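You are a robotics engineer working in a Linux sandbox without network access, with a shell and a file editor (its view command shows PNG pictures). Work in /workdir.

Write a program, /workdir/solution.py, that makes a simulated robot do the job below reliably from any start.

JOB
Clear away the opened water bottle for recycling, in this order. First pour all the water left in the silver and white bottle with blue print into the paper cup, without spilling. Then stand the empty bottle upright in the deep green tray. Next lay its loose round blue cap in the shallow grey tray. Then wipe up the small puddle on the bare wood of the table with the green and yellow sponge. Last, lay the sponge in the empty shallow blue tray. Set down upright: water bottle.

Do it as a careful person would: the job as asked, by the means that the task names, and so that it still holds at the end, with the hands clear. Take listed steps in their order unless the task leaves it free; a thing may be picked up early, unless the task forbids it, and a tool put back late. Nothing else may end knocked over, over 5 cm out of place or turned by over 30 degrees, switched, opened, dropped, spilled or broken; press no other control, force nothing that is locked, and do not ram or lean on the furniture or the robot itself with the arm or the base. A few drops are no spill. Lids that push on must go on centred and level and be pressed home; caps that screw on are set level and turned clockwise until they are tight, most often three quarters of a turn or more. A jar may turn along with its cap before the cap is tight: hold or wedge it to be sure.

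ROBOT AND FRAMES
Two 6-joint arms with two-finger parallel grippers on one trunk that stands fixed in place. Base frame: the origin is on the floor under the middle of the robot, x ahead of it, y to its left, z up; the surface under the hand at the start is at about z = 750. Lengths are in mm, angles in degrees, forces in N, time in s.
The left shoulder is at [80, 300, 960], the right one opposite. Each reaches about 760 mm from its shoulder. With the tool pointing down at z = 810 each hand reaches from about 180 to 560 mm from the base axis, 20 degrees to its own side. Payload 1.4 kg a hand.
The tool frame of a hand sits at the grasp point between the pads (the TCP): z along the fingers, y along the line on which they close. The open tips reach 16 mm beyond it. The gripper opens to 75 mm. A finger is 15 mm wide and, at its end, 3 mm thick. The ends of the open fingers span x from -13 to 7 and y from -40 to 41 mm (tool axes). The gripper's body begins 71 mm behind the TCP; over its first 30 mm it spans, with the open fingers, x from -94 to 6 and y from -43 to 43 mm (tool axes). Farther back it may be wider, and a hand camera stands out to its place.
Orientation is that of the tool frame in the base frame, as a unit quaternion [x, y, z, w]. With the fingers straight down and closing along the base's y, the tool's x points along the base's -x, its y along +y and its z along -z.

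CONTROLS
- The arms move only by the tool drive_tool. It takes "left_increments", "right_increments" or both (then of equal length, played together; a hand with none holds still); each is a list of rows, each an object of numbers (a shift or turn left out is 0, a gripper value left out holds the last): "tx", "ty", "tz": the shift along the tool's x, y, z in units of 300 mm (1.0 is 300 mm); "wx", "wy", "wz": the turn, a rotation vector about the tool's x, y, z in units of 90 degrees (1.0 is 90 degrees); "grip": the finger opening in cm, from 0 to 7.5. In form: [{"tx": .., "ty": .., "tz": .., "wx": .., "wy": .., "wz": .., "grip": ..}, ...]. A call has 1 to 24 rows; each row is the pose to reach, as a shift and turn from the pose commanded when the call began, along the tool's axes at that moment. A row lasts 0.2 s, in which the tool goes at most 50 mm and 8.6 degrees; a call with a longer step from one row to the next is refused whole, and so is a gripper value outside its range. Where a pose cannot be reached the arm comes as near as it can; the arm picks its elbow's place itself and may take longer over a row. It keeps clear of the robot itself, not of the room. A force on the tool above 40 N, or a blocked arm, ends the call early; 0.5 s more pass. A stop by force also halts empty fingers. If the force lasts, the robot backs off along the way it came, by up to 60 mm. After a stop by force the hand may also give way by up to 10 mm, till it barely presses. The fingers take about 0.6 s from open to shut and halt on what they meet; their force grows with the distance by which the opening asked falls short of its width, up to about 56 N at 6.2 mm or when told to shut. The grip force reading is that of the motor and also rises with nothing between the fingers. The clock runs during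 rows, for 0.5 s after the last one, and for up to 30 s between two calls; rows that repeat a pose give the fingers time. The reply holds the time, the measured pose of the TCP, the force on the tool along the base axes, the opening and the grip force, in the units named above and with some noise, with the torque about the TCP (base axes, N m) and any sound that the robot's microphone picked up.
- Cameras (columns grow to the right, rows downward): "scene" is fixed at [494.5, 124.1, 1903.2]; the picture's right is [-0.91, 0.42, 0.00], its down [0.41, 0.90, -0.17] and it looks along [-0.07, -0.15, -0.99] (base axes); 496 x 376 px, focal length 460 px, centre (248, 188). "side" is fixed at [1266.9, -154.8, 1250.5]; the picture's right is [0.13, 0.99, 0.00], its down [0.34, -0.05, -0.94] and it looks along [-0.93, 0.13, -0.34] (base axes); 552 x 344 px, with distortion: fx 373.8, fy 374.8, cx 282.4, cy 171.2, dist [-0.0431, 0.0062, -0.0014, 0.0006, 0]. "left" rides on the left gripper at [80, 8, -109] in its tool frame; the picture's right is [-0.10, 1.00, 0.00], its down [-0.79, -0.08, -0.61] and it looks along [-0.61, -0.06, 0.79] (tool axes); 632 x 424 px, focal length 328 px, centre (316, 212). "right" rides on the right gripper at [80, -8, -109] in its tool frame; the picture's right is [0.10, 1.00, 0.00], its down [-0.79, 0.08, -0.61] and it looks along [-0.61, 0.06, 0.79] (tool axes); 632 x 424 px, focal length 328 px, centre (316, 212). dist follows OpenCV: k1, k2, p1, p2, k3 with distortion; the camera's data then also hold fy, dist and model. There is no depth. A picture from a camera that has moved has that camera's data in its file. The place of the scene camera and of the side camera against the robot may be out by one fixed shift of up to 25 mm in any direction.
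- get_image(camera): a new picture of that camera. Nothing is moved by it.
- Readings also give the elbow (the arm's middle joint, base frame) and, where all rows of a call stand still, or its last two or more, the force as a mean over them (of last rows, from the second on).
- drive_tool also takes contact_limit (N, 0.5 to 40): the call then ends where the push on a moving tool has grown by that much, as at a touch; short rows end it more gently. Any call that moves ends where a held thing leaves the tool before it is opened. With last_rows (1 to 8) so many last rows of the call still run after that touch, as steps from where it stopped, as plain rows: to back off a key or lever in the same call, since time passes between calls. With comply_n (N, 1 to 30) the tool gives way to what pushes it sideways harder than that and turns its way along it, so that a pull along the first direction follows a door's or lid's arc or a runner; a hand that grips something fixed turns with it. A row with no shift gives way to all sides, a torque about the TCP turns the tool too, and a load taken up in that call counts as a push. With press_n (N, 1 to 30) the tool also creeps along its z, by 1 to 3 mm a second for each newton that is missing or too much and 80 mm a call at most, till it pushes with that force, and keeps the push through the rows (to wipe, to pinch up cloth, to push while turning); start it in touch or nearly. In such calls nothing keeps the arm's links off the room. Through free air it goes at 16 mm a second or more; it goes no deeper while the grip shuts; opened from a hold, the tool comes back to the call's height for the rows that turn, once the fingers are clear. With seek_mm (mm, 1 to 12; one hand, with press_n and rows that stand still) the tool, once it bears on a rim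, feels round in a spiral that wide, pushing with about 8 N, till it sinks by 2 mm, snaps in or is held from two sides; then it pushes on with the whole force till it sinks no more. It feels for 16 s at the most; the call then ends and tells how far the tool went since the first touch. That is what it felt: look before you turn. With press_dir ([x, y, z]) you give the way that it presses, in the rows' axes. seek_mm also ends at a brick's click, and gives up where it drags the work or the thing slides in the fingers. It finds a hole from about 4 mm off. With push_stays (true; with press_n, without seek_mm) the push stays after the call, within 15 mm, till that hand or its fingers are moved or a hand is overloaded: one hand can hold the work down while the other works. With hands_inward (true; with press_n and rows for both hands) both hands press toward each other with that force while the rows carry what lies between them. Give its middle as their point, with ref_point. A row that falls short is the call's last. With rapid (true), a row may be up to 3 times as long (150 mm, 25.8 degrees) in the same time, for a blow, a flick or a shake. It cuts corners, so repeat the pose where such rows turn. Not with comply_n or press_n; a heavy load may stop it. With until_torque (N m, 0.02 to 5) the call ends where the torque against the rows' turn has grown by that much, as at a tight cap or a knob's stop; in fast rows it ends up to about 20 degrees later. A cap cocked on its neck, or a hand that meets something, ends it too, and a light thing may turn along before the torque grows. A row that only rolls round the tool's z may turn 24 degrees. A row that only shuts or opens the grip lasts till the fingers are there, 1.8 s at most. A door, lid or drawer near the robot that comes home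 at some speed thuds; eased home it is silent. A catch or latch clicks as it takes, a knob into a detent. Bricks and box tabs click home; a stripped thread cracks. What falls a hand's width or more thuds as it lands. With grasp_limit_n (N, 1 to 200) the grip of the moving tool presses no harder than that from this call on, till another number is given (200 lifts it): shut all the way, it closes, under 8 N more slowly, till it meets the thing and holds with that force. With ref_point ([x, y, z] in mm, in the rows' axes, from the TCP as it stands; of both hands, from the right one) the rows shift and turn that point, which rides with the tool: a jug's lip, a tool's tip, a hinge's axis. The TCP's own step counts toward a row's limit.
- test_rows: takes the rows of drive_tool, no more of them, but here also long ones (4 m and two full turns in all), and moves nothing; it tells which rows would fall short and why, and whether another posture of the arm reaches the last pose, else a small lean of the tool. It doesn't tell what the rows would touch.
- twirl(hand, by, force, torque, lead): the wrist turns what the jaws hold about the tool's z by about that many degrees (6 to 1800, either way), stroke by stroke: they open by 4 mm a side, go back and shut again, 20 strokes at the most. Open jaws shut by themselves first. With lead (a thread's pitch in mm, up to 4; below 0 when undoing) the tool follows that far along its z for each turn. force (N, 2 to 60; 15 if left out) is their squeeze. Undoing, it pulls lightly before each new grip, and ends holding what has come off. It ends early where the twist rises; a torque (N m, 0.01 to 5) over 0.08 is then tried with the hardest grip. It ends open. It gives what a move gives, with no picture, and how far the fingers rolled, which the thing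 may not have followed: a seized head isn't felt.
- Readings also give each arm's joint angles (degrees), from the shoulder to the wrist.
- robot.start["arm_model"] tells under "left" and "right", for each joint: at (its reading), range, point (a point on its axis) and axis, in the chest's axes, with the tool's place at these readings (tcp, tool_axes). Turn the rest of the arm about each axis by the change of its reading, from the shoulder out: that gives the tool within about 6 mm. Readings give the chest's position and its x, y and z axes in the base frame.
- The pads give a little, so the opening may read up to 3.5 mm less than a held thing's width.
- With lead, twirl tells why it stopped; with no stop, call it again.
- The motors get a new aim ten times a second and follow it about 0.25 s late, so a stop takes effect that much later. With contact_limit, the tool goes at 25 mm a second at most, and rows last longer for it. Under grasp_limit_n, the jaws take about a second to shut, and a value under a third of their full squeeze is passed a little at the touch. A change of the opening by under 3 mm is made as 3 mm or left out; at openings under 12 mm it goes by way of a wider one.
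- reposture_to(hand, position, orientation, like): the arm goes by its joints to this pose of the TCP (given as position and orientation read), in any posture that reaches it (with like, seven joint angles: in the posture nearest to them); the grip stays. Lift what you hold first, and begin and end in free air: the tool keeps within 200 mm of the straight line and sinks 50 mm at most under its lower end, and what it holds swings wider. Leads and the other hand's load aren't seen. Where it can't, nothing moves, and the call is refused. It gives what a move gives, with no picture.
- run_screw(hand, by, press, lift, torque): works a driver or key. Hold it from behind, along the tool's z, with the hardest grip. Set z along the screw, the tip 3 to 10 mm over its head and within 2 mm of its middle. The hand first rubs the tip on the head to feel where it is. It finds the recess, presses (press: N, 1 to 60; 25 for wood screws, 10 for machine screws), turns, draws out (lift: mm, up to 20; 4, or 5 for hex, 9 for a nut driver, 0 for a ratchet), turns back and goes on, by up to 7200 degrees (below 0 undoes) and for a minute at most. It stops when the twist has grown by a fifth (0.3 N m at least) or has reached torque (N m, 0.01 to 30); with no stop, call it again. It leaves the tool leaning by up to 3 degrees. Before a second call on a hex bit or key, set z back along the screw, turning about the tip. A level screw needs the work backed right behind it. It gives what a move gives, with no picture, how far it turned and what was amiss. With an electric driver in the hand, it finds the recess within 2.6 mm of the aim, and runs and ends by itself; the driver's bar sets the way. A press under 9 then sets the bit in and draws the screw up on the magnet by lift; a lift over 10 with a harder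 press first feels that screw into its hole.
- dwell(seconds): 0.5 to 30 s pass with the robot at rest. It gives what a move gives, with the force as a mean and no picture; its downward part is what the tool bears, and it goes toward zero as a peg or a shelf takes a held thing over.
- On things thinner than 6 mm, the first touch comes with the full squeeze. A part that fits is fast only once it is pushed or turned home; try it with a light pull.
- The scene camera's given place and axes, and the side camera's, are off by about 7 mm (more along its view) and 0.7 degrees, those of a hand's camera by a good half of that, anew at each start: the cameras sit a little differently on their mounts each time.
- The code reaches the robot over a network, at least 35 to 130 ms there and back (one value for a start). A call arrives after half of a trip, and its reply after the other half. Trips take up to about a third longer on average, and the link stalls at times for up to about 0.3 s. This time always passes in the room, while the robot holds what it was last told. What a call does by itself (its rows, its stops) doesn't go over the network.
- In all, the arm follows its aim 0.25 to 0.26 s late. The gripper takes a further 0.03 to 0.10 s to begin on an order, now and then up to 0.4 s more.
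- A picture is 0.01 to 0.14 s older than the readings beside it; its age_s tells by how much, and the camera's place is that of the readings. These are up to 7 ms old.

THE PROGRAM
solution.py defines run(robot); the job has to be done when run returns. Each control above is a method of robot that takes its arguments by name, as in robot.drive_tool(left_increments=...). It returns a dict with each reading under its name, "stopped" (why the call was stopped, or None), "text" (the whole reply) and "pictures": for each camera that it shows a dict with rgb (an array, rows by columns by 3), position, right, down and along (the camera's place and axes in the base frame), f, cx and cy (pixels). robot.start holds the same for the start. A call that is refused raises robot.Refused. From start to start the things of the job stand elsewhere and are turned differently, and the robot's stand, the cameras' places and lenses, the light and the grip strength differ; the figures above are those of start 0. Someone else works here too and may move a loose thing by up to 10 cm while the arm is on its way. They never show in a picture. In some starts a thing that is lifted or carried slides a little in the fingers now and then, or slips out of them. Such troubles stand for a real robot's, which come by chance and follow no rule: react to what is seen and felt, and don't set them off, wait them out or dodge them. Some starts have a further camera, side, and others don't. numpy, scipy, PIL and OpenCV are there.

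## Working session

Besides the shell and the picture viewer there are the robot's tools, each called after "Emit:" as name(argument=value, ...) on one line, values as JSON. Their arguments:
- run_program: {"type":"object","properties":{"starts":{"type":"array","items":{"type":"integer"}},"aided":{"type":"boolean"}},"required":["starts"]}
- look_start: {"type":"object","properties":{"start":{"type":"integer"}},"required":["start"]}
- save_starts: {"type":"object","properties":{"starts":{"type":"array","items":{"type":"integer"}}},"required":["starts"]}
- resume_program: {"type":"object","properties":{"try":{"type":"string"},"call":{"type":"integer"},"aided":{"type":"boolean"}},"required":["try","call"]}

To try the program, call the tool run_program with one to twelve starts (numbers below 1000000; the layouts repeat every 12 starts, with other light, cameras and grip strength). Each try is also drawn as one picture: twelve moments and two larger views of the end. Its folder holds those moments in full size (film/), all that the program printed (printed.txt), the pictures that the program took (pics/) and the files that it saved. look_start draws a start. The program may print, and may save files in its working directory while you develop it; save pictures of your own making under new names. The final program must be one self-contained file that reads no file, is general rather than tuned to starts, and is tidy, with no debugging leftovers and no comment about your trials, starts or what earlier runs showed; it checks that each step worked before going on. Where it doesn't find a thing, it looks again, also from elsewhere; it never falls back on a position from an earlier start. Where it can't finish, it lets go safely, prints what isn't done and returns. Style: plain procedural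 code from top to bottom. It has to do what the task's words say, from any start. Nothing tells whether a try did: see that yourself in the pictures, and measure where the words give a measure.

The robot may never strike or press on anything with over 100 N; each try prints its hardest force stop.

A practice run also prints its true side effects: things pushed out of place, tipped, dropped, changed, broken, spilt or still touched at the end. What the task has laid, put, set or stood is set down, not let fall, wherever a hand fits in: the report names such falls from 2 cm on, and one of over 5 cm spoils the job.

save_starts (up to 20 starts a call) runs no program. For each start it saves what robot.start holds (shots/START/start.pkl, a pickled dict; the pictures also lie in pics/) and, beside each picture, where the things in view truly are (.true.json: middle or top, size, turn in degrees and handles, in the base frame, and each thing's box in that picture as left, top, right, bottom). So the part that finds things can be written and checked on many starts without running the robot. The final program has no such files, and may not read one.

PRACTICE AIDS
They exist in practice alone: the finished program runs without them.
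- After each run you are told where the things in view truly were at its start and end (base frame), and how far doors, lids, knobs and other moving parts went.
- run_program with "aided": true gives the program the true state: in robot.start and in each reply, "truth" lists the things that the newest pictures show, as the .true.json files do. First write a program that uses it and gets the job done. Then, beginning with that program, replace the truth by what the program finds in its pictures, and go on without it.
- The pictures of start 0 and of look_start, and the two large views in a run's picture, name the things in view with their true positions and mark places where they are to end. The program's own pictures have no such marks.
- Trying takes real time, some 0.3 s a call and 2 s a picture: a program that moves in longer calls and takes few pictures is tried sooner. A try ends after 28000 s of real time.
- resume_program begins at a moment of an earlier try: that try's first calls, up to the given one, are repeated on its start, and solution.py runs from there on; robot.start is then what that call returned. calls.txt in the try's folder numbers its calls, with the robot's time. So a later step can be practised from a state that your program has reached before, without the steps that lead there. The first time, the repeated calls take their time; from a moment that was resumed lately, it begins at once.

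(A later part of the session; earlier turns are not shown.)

```bash
cd /workdir && cat > mont.py <<'EOF'
import sys, pickle, numpy as np, cv2
from PIL import Image
def mont(imgs, cols, scale=1.0, labels=None):
    h=max(i.shape[0] for i in imgs); w=max(i.shape[1] for i in imgs)
    rows=(len(imgs)+cols-1)//cols
    H,W=int(h*scale),int(w*scale)
    out=np.zeros((rows*H,cols*W,3),np.uint8)
    for k,i in enumerate(imgs):
        j=cv2.resize(i,None,fx=scale,fy=scale,interpolation=cv2.INTER_CUBIC if scale>1 else cv2.INTER_AREA)[:H,:W].copy()
        if labels: cv2.putText(j,str(labels[k]),(4,18),0,0.6,(255,0,255),2)
        out[(k//cols)*H:(k//cols)*H+j.shape[0],(k%cols)*W:(k%cols)*W+j.shape[1]]=j
    return out
def load(s): return pickle.load(open(f'/workdir/shots/{s}/start.pkl','rb'))
EOF
python3 -c "
from mont import *
for a in (0,6,12):
    ss=range(a,a+6)
    Image.fromarray(mont([load(s)['pictures']['scene']['rgb'] for s in ss],3,1.3,list(ss))).save(f'pics/scene{a}.png')
import json
for s in range(20):
    d=load(s)
    p=d['pictures']['scene']
    print(s,list(d['pictures']),p['position'],p['along'],p['f'],p['rgb'].shape,d['left_position'],d['right_position'],d['chest position'], d['pictures']['left']['f'], d['pictures']['left']['rgb'].shape,[k for k in d['pictures']['left'] if k in('dist','fy')])
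for s in range(20):
    T={}
    for c in ('scene','left','right','side'):
        try: t=json.load(open(f'shots/{s}/pics/000_{c}.true.json'))
        except: continue
        for x in t['things']:
            if 'centre' in x: T[x['name']]=x
    print(s)
    for n in ['water can','paper cup','water can cap','sponge','green dice tray','grey plate tray','blue card tray']:
        x=T.get(n)
        print('   ',n,x and (x['centre'],x.get('size'),x.get('yaw'),x.get('foot_top_z'),x.get('corners'),x.get('top_z')))
    print('    other',[ (n,T[n]['centre']) for n in T if n not in ['water can','paper cup','water can cap','sponge','green dice tray','grey plate tray','blue card tray']])
"
```

```text
0 ['scene', 'right', 'left', 'side'] [ 494.5  124.1 1903.2] [-0.0693 -0.1513 -0.9861] 460.1 (376, 496, 3) [393.1, 297.9, 889.6] [398.4, -297.8, 884.4] [-0.0, -0.1, 959.9] 328.3 (424, 632, 3) []
1 ['scene', 'right', 'left', 'side'] [ 415.5  207.3 1898.9] [-0.0159 -0.1534 -0.988 ] 423.6 (376, 496, 3) [397.8, 303.1, 885.3] [397.4, -300.4, 884.9] [0.1, 0.1, 960.1] 328.3 (424, 632, 3) []
2 ['scene', 'right', 'left', 'side'] [ 438.   -11.1 2216.4] [-0.0506  0.0142 -0.9986] 516.5 (376, 496, 3) [399.1, 297.3, 885.1] [397.9, -303.4, 884.5] [-0.1, 0.1, 959.9] 328.3 (424, 632, 3) []
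3 ['scene', 'right', 'left', 'side'] [ 413.    78.7 1875.1] [ 8.000e-04 -9.630e-02 -9.954e-01] 472.8 (376, 496, 3) [398.1, 300.8, 884.9] [397.2, -300.4, 884.5] [0.1, 0.1, 960.0] 328.3 (424, 632, 3) []
4 ['scene', 'right', 'left', 'side'] [ 364.3  371.6 2240.6] [-0.0058 -0.2242 -0.9745] 516.5 (376, 496, 3) [394.1, 303.2, 889.4] [397.9, -302.3, 884.6] [-0.1, -0.0, 960.0] 328.3 (424, 632, 3) []
5 ['scene', 'right', 'left', 'side'] [ 593.5  316.1 1924. ] [-0.1432 -0.2809 -0.949 ] 412.8 (376, 496, 3) [397.1, 301.8, 885.6] [394.4, -299.2, 884.1] [0.2, -0.1, 960.2] 328.3 (424, 632, 3) []
6 ['scene', 'right', 'left', 'side'] [ 444.1   80.7 1918. ] [-0.0481 -0.1619 -0.9856] 428.1 (376, 496, 3) [398.1, 297.6, 885.5] [397.0, -299.7, 884.7] [-0.0, -0.1, 960.0] 328.3 (424, 632, 3) []
7 ['scene', 'right', 'left', 'side'] [ 542.7  272.  1930.3] [-0.143  -0.2454 -0.9588] 418.8 (376, 496, 3) [398.8, 298.0, 885.3] [399.1, -303.1, 884.5] [0.1, -0.1, 960.0] 328.3 (424, 632, 3) []
8 ['scene', 'right', 'left', 'side'] [ 636.9  154.7 1858.6] [-0.2417 -0.18   -0.9535] 432.3 (376, 496, 3) [393.1, 300.7, 890.9] [397.1, -300.8, 884.7] [0.2, -0.1, 960.0] 328.3 (424, 632, 3) []
9 ['scene', 'right', 'left', 'side'] [ 514.    -4.6 1930.2] [-0.1248 -0.0749 -0.9894] 516.5 (376, 496, 3) [398.8, 301.9, 885.5] [396.6, -299.5, 884.4] [-0.0, -0.1, 960.0] 328.3 (424, 632, 3) []
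10 ['scene', 'right', 'left', 'side'] [ 523.9  204.  1867.4] [-0.0998 -0.2068 -0.9733] 417.4 (376, 496, 3) [397.6, 299.4, 885.4] [398.8, -303.3, 884.5] [-0.0, -0.1, 959.9] 328.3 (424, 632, 3) []
11 ['scene', 'right', 'left', 'side'] [ 604.2  380.7 2237.8] [-0.1513 -0.2239 -0.9628] 516.5 (376, 496, 3) [397.4, 301.2, 884.9] [397.6, -303.2, 884.4] [-0.1, 0.1, 960.2] 328.3 (424, 632, 3) []
12 ['scene', 'right', 'left', 'side'] [ 427.1  117.6 1908.8] [-0.0189 -0.1108 -0.9937] 510.3 (376, 496, 3) [393.7, 299.7, 890.9] [398.3, -297.8, 884.5] [-0.0, 0.1, 960.0] 328.3 (424, 632, 3) []
13 ['scene', 'right', 'left', 'side'] [ 651.4  197.4 2227.7] [-0.1815 -0.1589 -0.9705] 516.5 (376, 496, 3) [398.0, 298.5, 886.6] [397.9, -300.4, 885.8] [-0.1, -0.1, 960.0] 328.3 (424, 632, 3) []
14 ['scene', 'right', 'left', 'side'] [  25.8   96.7 1799. ] [ 0.4014 -0.1439 -0.9045] 516.5 (376, 496, 3) [399.4, 302.7, 885.4] [398.2, -299.5, 884.5] [-0.2, 0.0, 960.0] 328.3 (424, 632, 3) []
15 ['scene', 'right', 'left', 'side'] [  92.7  -20.2 1823.1] [ 0.3936  0.0109 -0.9192] 480.4 (376, 496, 3) [398.4, 296.9, 885.4] [397.6, -297.4, 884.4] [-0.0, -0.0, 960.1] 328.3 (424, 632, 3) []
16 ['scene', 'right', 'left', 'side'] [ 623.3  344.2 2227.6] [-0.1369 -0.2564 -0.9568] 516.5 (376, 496, 3) [394.3, 300.5, 890.2] [398.1, -297.1, 884.3] [0.1, 0.1, 960.2] 328.3 (424, 632, 3) []
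17 ['scene', 'right', 'left', 'side'] [ 512.   214.5 1962.6] [-0.0815 -0.1724 -0.9816] 435.2 (376, 496, 3) [397.2, 301.9, 884.7] [394.1, -299.3, 884.1] [-0.0, 0.1, 959.9] 328.3 (424, 632, 3) []
18 ['scene', 'right', 'left', 'side'] [ 335.1    2.2 1923.4] [ 0.0744 -0.0703 -0.9947] 473.8 (376, 496, 3) [398.4, 302.8, 885.7] [397.1, -299.7, 884.3] [-0.0, -0.1, 960.0] 328.3 (424, 632, 3) []
19 ['scene', 'right', 'left', 'side'] [ 413.8  255.  2310.3] [-0.0216 -0.152  -0.9881] 492.8 (376, 496, 3) [398.6, 302.6, 886.3] [399.1, -303.1, 884.5] [-0.1, -0.1, 960.0] 328.3 (424, 632, 3) []
0
    water can ([579.0, 146.0, 840.0], [63.0, 62.0, 180.0], -147.0, [750.0, 930.0], None, None)
    paper cup ([475.0, 46.0, 806.0], [90.0, 88.0, 112.0], -175.0, [750.0, 862.0], None, None)
    water can cap ([410.0, -100.0, 758.0], [40.0, 39.0, 16.0], -90.0, [750.0, 766.0], None, None)
    sponge ([390.0, -242.0, 766.0], None, None, None, [[440.0, -223.0, 753.0], [353.0, -203.0, 753.0], [340.0, -261.0, 767.0], [427.0, -281.0, 779.0]], 782.0)
    green dice tray ([531.0, 292.0, 764.0], [150.0, 150.0, 28.0], -101.0, [750.0, 778.0], None, None)
    grey plate tray ([599.0, -306.0, 756.0], [104.0, 104.0, 12.0], 176.0, [750.0, 763.0], None, None)
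    blue card tray ([421.0, -358.0, 755.0], [76.0, 104.0, 10.0], 87.0, [750.0, 760.0], None, None)
    other [('round power plug', [710.0, -235.0, 755.0]), ('laminated guide board', [707.0, 330.0, 752.0]), ('touchscreen wallet side button', [681.0, -107.0, 757.0]), ('white charging plug', [711.0, -435.0, 754.0]), ('black touchscreen wallet', [716.0, -137.0, 756.0]), ('chip card reader', [700.0, -516.0, 771.0])]
1
    water can ([443.0, 144.0, 840.0], [63.0, 62.0, 180.0], 125.0, [750.0, 930.0], None, None)
    paper cup ([579.0, 118.0, 806.0], [90.0, 88.0, 112.0], -88.0, [750.0, 862.0], None, None)
    water can cap ([410.0, 0.0, 758.0], [40.0, 39.0, 16.0], -90.0, [750.0, 766.0], None, None)
    sponge ([393.0, -96.0, 766.0], None, None, None, [[445.0, -109.0, 753.0], [385.0, -43.0, 753.0], [341.0, -83.0, 753.0], [401.0, -149.0, 779.0]], 782.0)
    green dice tray ([485.0, 362.0, 764.0], [150.0, 150.0, 28.0], 178.0, [750.0, 778.0], None, None)
    grey plate tray ([596.0, -233.0, 756.0], [104.0, 104.0, 12.0], 7.0, [750.0, 763.0], None, None)
    blue card tray ([464.0, -269.0, 755.0], [76.0, 104.0, 10.0], 144.0, [750.0, 760.0], None, None)
    other [('white charging plug', [711.0, -335.0, 754.0]), ('chip card reader', [700.0, -416.0, 771.0]), ('laminated guide board', [707.0, 430.0, 752.0]), ('rubber stamp', [660.0, -530.0, 790.0]), ('round power plug', [710.0, -135.0, 755.0]), ('spray bottle', [410.0, -675.0, 885.0])]
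2
    water can ([547.0, 147.0, 840.0], [63.0, 62.0, 180.0], 50.0, [750.0, 930.0], None, None)
    paper cup ([507.0, -10.0, 806.0], [90.0, 88.0, 112.0], 90.0, [750.0, 862.0], None, None)
    water can cap ([360.0, -50.0, 758.0], [40.0, 39.0, 16.0], -90.0, [750.0, 766.0], None, None)
    sponge ([374.0, -151.0, 766.0], None, None, None, [[424.0, -171.0, 767.0], [412.0, -112.0, 753.0], [324.0, -131.0, 753.0], [336.0, -190.0, 753.0]], 782.0)
    green dice tray ([447.0, 283.0, 764.0], [150.0, 150.0, 28.0], 88.0, [750.0, 778.0], None, None)
    grey plate tray ([540.0, -250.0, 756.0], [104.0, 104.0, 12.0], -90.0, [750.0, 762.0], None, None)
    blue card tray ([379.0, -327.0, 755.0], [76.0, 104.0, 10.0], -178.0, [750.0, 760.0], None, None)
    other [('laminated guide board', [657.0, 380.0, 752.0]), ('white charging plug', [661.0, -385.0, 754.0]), ('round power plug', [660.0, -185.0, 755.0]), ('chip card reader', [650.0, -466.0, 771.0]), ('touchscreen wallet side button', [631.0, -57.0, 757.0]), ('rubber stamp', [610.0, -580.0, 790.0])]
3
    water can ([442.0, 3.0, 840.0], [63.0, 62.0, 180.0], -13.0, [750.0, 930.0], None, None)
    paper cup ([594.0, -19.0, 806.0], [90.0, 88.0, 112.0], 27.0, [750.0, 862.0], None, None)
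    water can cap ([410.0, -100.0, 758.0], [40.0, 39.0, 16.0], -90.0, [750.0, 766.0], None, None)
    sponge ([430.0, -201.0, 766.0], None, None, None, [[465.0, -160.0, 753.0], [406.0, -153.0, 767.0], [395.0, -242.0, 779.0], [454.0, -249.0, 767.0]], 782.0)
    green dice tray ([459.0, 250.0, 764.0], [150.0, 150.0, 28.0], -173.0, [750.0, 778.0], None, None)
    grey plate tray ([590.0, -300.0, 756.0], [104.0, 104.0, 12.0], -90.0, [750.0, 762.0], None, None)
    blue card tray ([416.0, -355.0, 755.0], [76.0, 104.0, 10.0], -80.0, [750.0, 760.0], None, None)
    other [('laminated guide board', [707.0, 330.0, 752.0]), ('round power plug', [710.0, -235.0, 755.0]), ('white charging plug', [711.0, -435.0, 754.0]), ('black touchscreen wallet', [716.0, -137.0, 756.0]), ('chip card reader', [700.0, -516.0, 771.0]), ('orange opening pick', [727.0, -104.0, 751.0])]
4
    water can ([513.0, 222.0, 840.0], [63.0, 62.0, 180.0], -108.0, [750.0, 930.0], None, None)
    paper cup ([526.0, 63.0, 806.0], [90.0, 88.0, 112.0], 114.0, [750.0, 862.0], None, None)
    water can cap ([410.0, 0.0, 758.0], [40.0, 39.0, 16.0], -90.0, [750.0, 766.0], None, None)
    sponge ([407.0, -127.0, 766.0], None, None, None, [[445.0, -88.0, 753.0], [386.0, -78.0, 767.0], [369.0, -166.0, 779.0], [428.0, -176.0, 767.0]], 782.0)
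    green dice tray ([453.0, 364.0, 764.0], [150.0, 150.0, 28.0], -3.0, [750.0, 778.0], None, None)
    grey plate tray ([587.0, -300.0, 756.0], [104.0, 104.0, 12.0], -87.0, [750.0, 762.0], None, None)
    blue card tray ([443.0, -319.0, 755.0], [76.0, 104.0, 10.0], -163.0, [750.0, 760.0], None, None)
    other [('white charging plug', [711.0, -335.0, 754.0]), ('chip card reader', [700.0, -416.0, 771.0]), ('spray bottle trigger', [410.0, -638.0, 975.0]), ('rubber stamp', [660.0, -530.0, 790.0]), ('laminated guide board', [707.0, 430.0, 752.0]), ('spray bottle', [410.0, -675.0, 885.0])]
5
    water can ([421.0, 177.0, 840.0], [63.0, 62.0, 180.0], -29.0, [750.0, 930.0], None, None)
    paper cup ([553.0, -1.0, 806.0], [90.0, 88.0, 112.0], 1.0, [750.0, 862.0], None, None)
    water can cap ([410.0, -50.0, 758.0], [40.0, 39.0, 16.0], -90.0, [750.0, 766.0], None, None)
    sponge ([454.0, -245.0, 766.0], None, None, None, [[505.0, -262.0, 767.0], [450.0, -191.0, 753.0], [403.0, -228.0, 767.0], [458.0, -299.0, 779.0]], 782.0)
    green dice tray ([438.0, 396.0, 764.0], [150.0, 150.0, 28.0], -45.0, [750.0, 778.0], None, None)
    grey plate tray ([600.0, -264.0, 756.0], [104.0, 104.0, 12.0], 6.0, [750.0, 763.0], None, None)
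    blue card tray ([557.0, -401.0, 755.0], [76.0, 104.0, 10.0], -2.0, [750.0, 760.0], None, None)
    other [('laminated guide board', [707.0, 380.0, 752.0]), ('white charging plug', [711.0, -385.0, 754.0]), ('round power plug', [710.0, -185.0, 755.0]), ('chip card reader', [700.0, -466.0, 771.0]), ('spray bottle trigger', [410.0, -688.0, 975.0]), ('rubber stamp', [660.0, -580.0, 790.0])]
6
    water can ([449.0, 90.0, 840.0], [63.0, 62.0, 180.0], 64.0, [750.0, 930.0], None, None)
    paper cup ([599.0, 23.0, 806.0], [90.0, 88.0, 112.0], -50.0, [750.0, 862.0], None, None)
    water can cap ([410.0, -100.0, 758.0], [40.0, 39.0, 16.0], -90.0, [750.0, 766.0], None, None)
    sponge ([445.0, -260.0, 766.0], None, None, None, [[494.0, -282.0, 753.0], [446.0, -206.0, 779.0], [396.0, -238.0, 753.0], [444.0, -314.0, 753.0]], 782.0)
    green dice tray ([456.0, 302.0, 764.0], [150.0, 150.0, 28.0], 93.0, [750.0, 778.0], None, None)
    grey plate tray ([594.0, -363.0, 756.0], [104.0, 104.0, 12.0], 10.0, [750.0, 763.0], None, None)
    blue card tray ([446.0, -433.0, 755.0], [76.0, 104.0, 10.0], 127.0, [750.0, 760.0], None, None)
    other [('laminated guide board', [707.0, 330.0, 752.0]), ('round power plug', [710.0, -235.0, 755.0]), ('white charging plug', [711.0, -435.0, 754.0]), ('black touchscreen wallet', [716.0, -137.0, 756.0]), ('chip card reader', [700.0, -516.0, 771.0]), ('orange opening pick', [727.0, -104.0, 751.0])]
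7
    water can ([420.0, 127.0, 840.0], [63.0, 62.0, 180.0], 170.0, [750.0, 930.0], None, None)
    paper cup ([450.0, 21.0, 806.0], [90.0, 88.0, 112.0], 162.0, [750.0, 862.0], None, None)
    water can cap ([360.0, -50.0, 758.0], [40.0, 39.0, 16.0], -90.0, [750.0, 766.0], None, None)
    sponge ([340.0, -156.0, 766.0], None, None, None, [[391.0, -175.0, 753.0], [338.0, -102.0, 753.0], [289.0, -137.0, 753.0], [342.0, -210.0, 779.0]], 782.0)
    green dice tray ([411.0, 397.0, 764.0], [150.0, 150.0, 28.0], 41.0, [750.0, 778.0], None, None)
    grey plate tray ([540.0, -250.0, 756.0], [104.0, 104.0, 12.0], -90.0, [750.0, 762.0], None, None)
    blue card tray ([495.0, -380.0, 755.0], [76.0, 104.0, 10.0], 92.0, [750.0, 760.0], None, None)
    other [('laminated guide board', [657.0, 380.0, 752.0]), ('white charging plug', [661.0, -385.0, 754.0]), ('round power plug', [660.0, -185.0, 755.0]), ('chip card reader', [650.0, -466.0, 771.0]), ('touchscreen wallet side button', [631.0, -57.0, 757.0]), ('rubber stamp', [610.0, -580.0, 790.0])]
8
    water can ([482.0, 174.0, 840.0], [63.0, 62.0, 180.0], 135.0, [750.0, 930.0], None, None)
    paper cup ([545.0, 53.0, 806.0], [90.0, 88.0, 112.0], 20.0, [750.0, 862.0], None, None)
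    water can cap ([410.0, 0.0, 758.0], [40.0, 39.0, 16.0], -90.0, [750.0, 766.0], None, None)
    sponge ([384.0, -151.0, 766.0], None, None, None, [[438.0, -156.0, 753.0], [368.0, -100.0, 753.0], [330.0, -146.0, 779.0], [400.0, -202.0, 779.0]], 782.0)
    green dice tray ([534.0, 339.0, 764.0], [150.0, 150.0, 28.0], 179.0, [750.0, 778.0], None, None)
    grey plate tray ([546.0, -197.0, 756.0], [104.0, 104.0, 12.0], -79.0, [750.0, 762.0], None, None)
    blue card tray ([448.0, -356.0, 755.0], [76.0, 104.0, 10.0], 179.0, [750.0, 760.0], None, None)
    other [('white charging plug', [711.0, -335.0, 754.0]), ('chip card reader', [700.0, -416.0, 771.0]), ('spray bottle trigger', [410.0, -638.0, 975.0]), ('rubber stamp', [660.0, -530.0, 790.0]), ('laminated guide board', [707.0, 430.0, 752.0]), ('round power plug', [710.0, -135.0, 755.0])]
9
    water can ([530.0, 165.0, 840.0], [63.0, 62.0, 180.0], 99.0, [750.0, 930.0], None, None)
    paper cup ([489.0, 0.0, 806.0], [90.0, 88.0, 112.0], -21.0, [750.0, 862.0], None, None)
    water can cap ([360.0, -50.0, 758.0], [40.0, 39.0, 16.0], -90.0, [750.0, 766.0], None, None)
    sponge ([382.0, -209.0, 766.0], None, None, None, [[430.0, -233.0, 767.0], [423.0, -174.0, 753.0], [334.0, -185.0, 753.0], [341.0, -244.0, 753.0]], 782.0)
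    green dice tray ([465.0, 326.0, 764.0], [150.0, 150.0, 28.0], -64.0, [750.0, 778.0], None, None)
    grey plate tray ([542.0, -282.0, 756.0], [104.0, 104.0, 12.0], 179.0, [750.0, 762.0], None, None)
    blue card tray ([400.0, -425.0, 755.0], [76.0, 104.0, 10.0], 15.0, [750.0, 760.0], None, None)
    other [('laminated guide board', [657.0, 380.0, 752.0]), ('white charging plug', [661.0, -385.0, 754.0]), ('round power plug', [660.0, -185.0, 755.0]), ('chip card reader', [650.0, -466.0, 771.0]), ('touchscreen wallet side button', [631.0, -57.0, 757.0]), ('black touchscreen wallet', [666.0, -87.0, 756.0])]
10
    water can ([555.0, 178.0, 840.0], [63.0, 62.0, 180.0], 90.0, [750.0, 930.0], None, None)
    paper cup ([499.0, 67.0, 806.0], [90.0, 88.0, 112.0], -18.0, [750.0, 862.0], None, None)
    water can cap ([410.0, 0.0, 758.0], [40.0, 39.0, 16.0], -90.0, [750.0, 766.0], None, None)
    sponge ([405.0, -127.0, 766.0], None, None, None, [[452.0, -153.0, 753.0], [447.0, -93.0, 767.0], [358.0, -101.0, 779.0], [363.0, -161.0, 753.0]], 782.0)
    green dice tray ([439.0, 357.0, 764.0], [150.0, 150.0, 28.0], 9.0, [750.0, 778.0], None, None)
    grey plate tray ([590.0, -200.0, 756.0], [104.0, 104.0, 12.0], -90.0, [750.0, 762.0], None, None)
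    blue card tray ([449.0, -270.0, 755.0], [76.0, 104.0, 10.0], -22.0, [750.0, 760.0], None, None)
    other [('white charging plug', [711.0, -335.0, 754.0]), ('chip card reader', [700.0, -416.0, 771.0]), ('spray bottle trigger', [410.0, -638.0, 975.0]), ('laminated guide board', [707.0, 430.0, 752.0]), ('rubber stamp', [660.0, -530.0, 790.0]), ('spray bottle', [410.0, -675.0, 885.0])]
11
    water can ([546.0, 230.0, 840.0], [63.0, 62.0, 180.0], -78.0, [750.0, 930.0], None, None)
    paper cup ([511.0, 108.0, 806.0], [90.0, 88.0, 112.0], 11.0, [750.0, 862.0], None, None)
    water can cap ([360.0, 0.0, 758.0], [40.0, 39.0, 16.0], -90.0, [750.0, 766.0], None, None)
    sponge ([354.0, -125.0, 766.0], None, None, None, [[386.0, -168.0, 753.0], [381.0, -79.0, 753.0], [322.0, -82.0, 753.0], [326.0, -171.0, 767.0]], 782.0)
    green dice tray ([419.0, 439.0, 764.0], [150.0, 150.0, 28.0], 133.0, [750.0, 778.0], None, None)
    grey plate tray ([548.0, -220.0, 756.0], [104.0, 104.0, 12.0], -88.0, [750.0, 763.0], None, None)
    blue card tray ([385.0, -329.0, 755.0], [76.0, 104.0, 10.0], 102.0, [750.0, 760.0], None, None)
    other [('white charging plug', [661.0, -335.0, 754.0]), ('chip card reader', [650.0, -416.0, 771.0]), ('laminated guide board', [657.0, 430.0, 752.0]), ('rubber stamp', [610.0, -530.0, 790.0]), ('round power plug', [660.0, -135.0, 755.0]), ('spray bottle trigger', [360.0, -638.0, 975.0])]
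12
    water can ([579.0, 146.0, 840.0], [63.0, 62.0, 180.0], -147.0, [750.0, 930.0], None, None)
    paper cup ([475.0, 46.0, 806.0], [90.0, 88.0, 112.0], -175.0, [750.0, 862.0], None, None)
    water can cap ([410.0, -100.0, 758.0], [40.0, 39.0, 16.0], -90.0, [750.0, 766.0], None, None)
    sponge ([390.0, -242.0, 766.0], None, None, None, [[440.0, -223.0, 753.0], [353.0, -203.0, 753.0], [340.0, -261.0, 767.0], [427.0, -281.0, 779.0]], 782.0)
    green dice tray ([531.0, 292.0, 764.0], [150.0, 150.0, 28.0], -101.0, [750.0, 778.0], None, None)
    grey plate tray ([599.0, -306.0, 756.0], [104.0, 104.0, 12.0], 176.0, [750.0, 763.0], None, None)
    blue card tray ([421.0, -358.0, 755.0], [76.0, 104.0, 10.0], 87.0, [750.0, 760.0], None, None)
    other [('round power plug', [710.0, -235.0, 755.0]), ('laminated guide board', [707.0, 330.0, 752.0]), ('touchscreen wallet side button', [681.0, -107.0, 757.0]), ('white charging plug', [711.0, -435.0, 754.0]), ('black touchscreen wallet', [716.0, -137.0, 756.0]), ('chip card reader', [700.0, -516.0, 771.0])]
13
    water can ([443.0, 144.0, 840.0], [63.0, 62.0, 180.0], 125.0, [750.0, 930.0], None, None)
    paper cup ([579.0, 118.0, 806.0], [90.0, 88.0, 112.0], -88.0, [750.0, 862.0], None, None)
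    water can cap ([410.0, 0.0, 758.0], [40.0, 39.0, 16.0], -90.0, [750.0, 766.0], None, None)
    sponge ([393.0, -96.0, 766.0], None, None, None, [[445.0, -109.0, 753.0], [385.0, -43.0, 753.0], [341.0, -83.0, 753.0], [401.0, -149.0, 779.0]], 782.0)
    green dice tray ([485.0, 362.0, 764.0], [150.0, 150.0, 28.0], 178.0, [750.0, 778.0], None, None)
    grey plate tray ([596.0, -233.0, 756.0], [104.0, 104.0, 12.0], 7.0, [750.0, 763.0], None, None)
    blue card tray ([464.0, -269.0, 755.0], [76.0, 104.0, 10.0], 144.0, [750.0, 760.0], None, None)
    other [('white charging plug', [711.0, -335.0, 754.0]), ('chip card reader', [700.0, -416.0, 771.0]), ('spray bottle trigger', [410.0, -638.0, 975.0]), ('laminated guide board', [707.0, 430.0, 752.0]), ('rubber stamp', [660.0, -530.0, 790.0]), ('round power plug', [710.0, -135.0, 755.0])]
14
    water can ([547.0, 147.0, 840.0], [63.0, 62.0, 180.0], 50.0, [750.0, 930.0], None, None)
    paper cup ([507.0, -10.0, 806.0], [90.0, 88.0, 112.0], 90.0, [750.0, 862.0], None, None)
    water can cap ([360.0, -50.0, 758.0], [40.0, 39.0, 16.0], -90.0, [750.0, 766.0], None, None)
    sponge ([374.0, -151.0, 766.0], None, None, None, [[424.0, -171.0, 767.0], [412.0, -112.0, 753.0], [324.0, -131.0, 753.0], [336.0, -190.0, 753.0]], 782.0)
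    green dice tray ([447.0, 283.0, 764.0], [150.0, 150.0, 28.0], 88.0, [750.0, 778.0], None, None)
    grey plate tray ([540.0, -250.0, 756.0], [104.0, 104.0, 12.0], -90.0, [750.0, 762.0], None, None)
    blue card tray ([379.0, -327.0, 755.0], [76.0, 104.0, 10.0], -178.0, [750.0, 760.0], None, None)
    other [('laminated guide board', [657.0, 380.0, 752.0]), ('white charging plug', [661.0, -385.0, 754.0]), ('round power plug', [660.0, -185.0, 755.0]), ('chip card reader', [650.0, -466.0, 771.0]), ('touchscreen wallet side button', [631.0, -57.0, 757.0]), ('black touchscreen wallet', [666.0, -87.0, 756.0])]
15
    water can ([442.0, 3.0, 840.0], [63.0, 62.0, 180.0], -13.0, [750.0, 930.0], None, None)
    paper cup ([594.0, -19.0, 806.0], [90.0, 88.0, 112.0], 27.0, [750.0, 862.0], None, None)
    water can cap ([410.0, -100.0, 758.0], [40.0, 39.0, 16.0], -90.0, [750.0, 766.0], None, None)
    sponge ([430.0, -201.0, 766.0], None, None, None, [[465.0, -160.0, 753.0], [406.0, -153.0, 767.0], [395.0, -242.0, 779.0], [454.0, -249.0, 767.0]], 782.0)
    green dice tray ([459.0, 250.0, 764.0], [150.0, 150.0, 28.0], -173.0, [750.0, 778.0], None, None)
    grey plate tray ([590.0, -300.0, 756.0], [104.0, 104.0, 12.0], -90.0, [750.0, 762.0], None, None)
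    blue card tray ([416.0, -355.0, 755.0], [76.0, 104.0, 10.0], -80.0, [750.0, 760.0], None, None)
    other [('laminated guide board', [707.0, 330.0, 752.0]), ('round power plug', [710.0, -235.0, 755.0]), ('white charging plug', [711.0, -435.0, 754.0]), ('black touchscreen wallet', [716.0, -137.0, 756.0]), ('chip card reader', [700.0, -516.0, 771.0]), ('steel punching block', [730.0, 520.0, 761.0])]
16
    water can ([513.0, 222.0, 840.0], [63.0, 62.0, 180.0], -108.0, [750.0, 930.0], None, None)
    paper cup ([526.0, 63.0, 806.0], [90.0, 88.0, 112.0], 114.0, [750.0, 862.0], None, None)
    water can cap ([410.0, 0.0, 758.0], [40.0, 39.0, 16.0], -90.0, [750.0, 766.0], None, None)
    sponge ([407.0, -127.0, 766.0], None, None, None, [[445.0, -88.0, 753.0], [386.0, -78.0, 767.0], [369.0, -166.0, 779.0], [428.0, -176.0, 767.0]], 782.0)
    green dice tray ([453.0, 364.0, 764.0], [150.0, 150.0, 28.0], -3.0, [750.0, 778.0], None, None)
    grey plate tray ([587.0, -300.0, 756.0], [104.0, 104.0, 12.0], -87.0, [750.0, 762.0], None, None)
    blue card tray ([443.0, -319.0, 755.0], [76.0, 104.0, 10.0], -163.0, [750.0, 760.0], None, None)
    other [('white charging plug', [711.0, -335.0, 754.0]), ('chip card reader', [700.0, -416.0, 771.0]), ('spray bottle trigger', [410.0, -638.0, 975.0]), ('laminated guide board', [707.0, 430.0, 752.0]), ('rubber stamp', [660.0, -530.0, 790.0]), ('round power plug', [710.0, -135.0, 755.0])]
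17
    water can ([421.0, 177.0, 840.0], [63.0, 62.0, 180.0], -29.0, [750.0, 930.0], None, None)
    paper cup ([553.0, -1.0, 806.0], [90.0, 88.0, 112.0], 1.0, [750.0, 862.0], None, None)
    water can cap ([410.0, -50.0, 758.0], [40.0, 39.0, 16.0], -90.0, [750.0, 766.0], None, None)
    sponge ([454.0, -245.0, 766.0], None, None, None, [[505.0, -262.0, 767.0], [450.0, -191.0, 753.0], [403.0, -228.0, 767.0], [458.0, -299.0, 779.0]], 782.0)
    green dice tray ([438.0, 396.0, 764.0], [150.0, 150.0, 28.0], -45.0, [750.0, 778.0], None, None)
    grey plate tray ([600.0, -264.0, 756.0], [104.0, 104.0, 12.0], 6.0, [750.0, 763.0], None, None)
    blue card tray ([557.0, -401.0, 755.0], [76.0, 104.0, 10.0], -2.0, [750.0, 760.0], None, None)
    other [('laminated guide board', [707.0, 380.0, 752.0]), ('white charging plug', [711.0, -385.0, 754.0]), ('round power plug', [710.0, -185.0, 755.0]), ('chip card reader', [700.0, -466.0, 771.0]), ('spray bottle trigger', [410.0, -688.0, 975.0]), ('rubber stamp', [660.0, -580.0, 790.0])]
18
    water can ([449.0, 90.0, 840.0], [63.0, 62.0, 180.0], 64.0, [750.0, 930.0], None, None)
    paper cup ([599.0, 23.0, 806.0], [90.0, 88.0, 112.0], -50.0, [750.0, 862.0], None, None)
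    water can cap ([410.0, -100.0, 758.0], [40.0, 39.0, 16.0], -90.0, [750.0, 766.0], None, None)
    sponge ([445.0, -260.0, 766.0], None, None, None, [[494.0, -282.0, 753.0], [446.0, -206.0, 779.0], [396.0, -238.0, 753.0], [444.0, -314.0, 753.0]], 782.0)
    green dice tray ([456.0, 302.0, 764.0], [150.0, 150.0, 28.0], 93.0, [750.0, 778.0], None, None)
    grey plate tray ([594.0, -363.0, 756.0], [104.0, 104.0, 12.0], 10.0, [750.0, 763.0], None, None)
    blue card tray ([446.0, -433.0, 755.0], [76.0, 104.0, 10.0], 127.0, [750.0, 760.0], None, None)
    other [('laminated guide board', [707.0, 330.0, 752.0]), ('round power plug', [710.0, -235.0, 755.0]), ('white charging plug', [711.0, -435.0, 754.0]), ('black touchscreen wallet', [716.0, -137.0, 756.0]), ('chip card reader', [700.0, -516.0, 771.0]), ('steel punching block', [730.0, 520.0, 761.0])]
19
    water can ([420.0, 127.0, 840.0], [63.0, 62.0, 180.0], 170.0, [750.0, 930.0], None, None)
    paper cup ([450.0, 21.0, 806.0], [90.0, 88.0, 112.0], 162.0, [750.0, 862.0], None, None)
    water can cap ([360.0, -50.0, 758.0], [40.0, 39.0, 16.0], -90.0, [750.0, 766.0], None, None)
    sponge ([340.0, -156.0, 766.0], None, None, None, [[391.0, -175.0, 753.0], [338.0, -102.0, 753.0], [289.0, -137.0, 753.0], [342.0, -210.0, 779.0]], 782.0)
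    green dice tray ([411.0, 397.0, 764.0], [150.0, 150.0, 28.0], 41.0, [750.0, 778.0], None, None)
    grey plate tray ([540.0, -250.0, 756.0], [104.0, 104.0, 12.0], -90.0, [750.0, 762.0], None, None)
    blue card tray ([495.0, -380.0, 755.0], [76.0, 104.0, 10.0], 92.0, [750.0, 760.0], None, None)
    other [('laminated guide board', [657.0, 380.0, 752.0]), ('white charging plug', [661.0, -385.0, 754.0]), ('round power plug', [660.0, -185.0, 755.0]), ('chip card reader', [650.0, -466.0, 771.0]), ('touchscreen wallet side button', [631.0, -57.0, 757.0]), ('rubber stamp', [610.0, -580.0, 790.0])]
```

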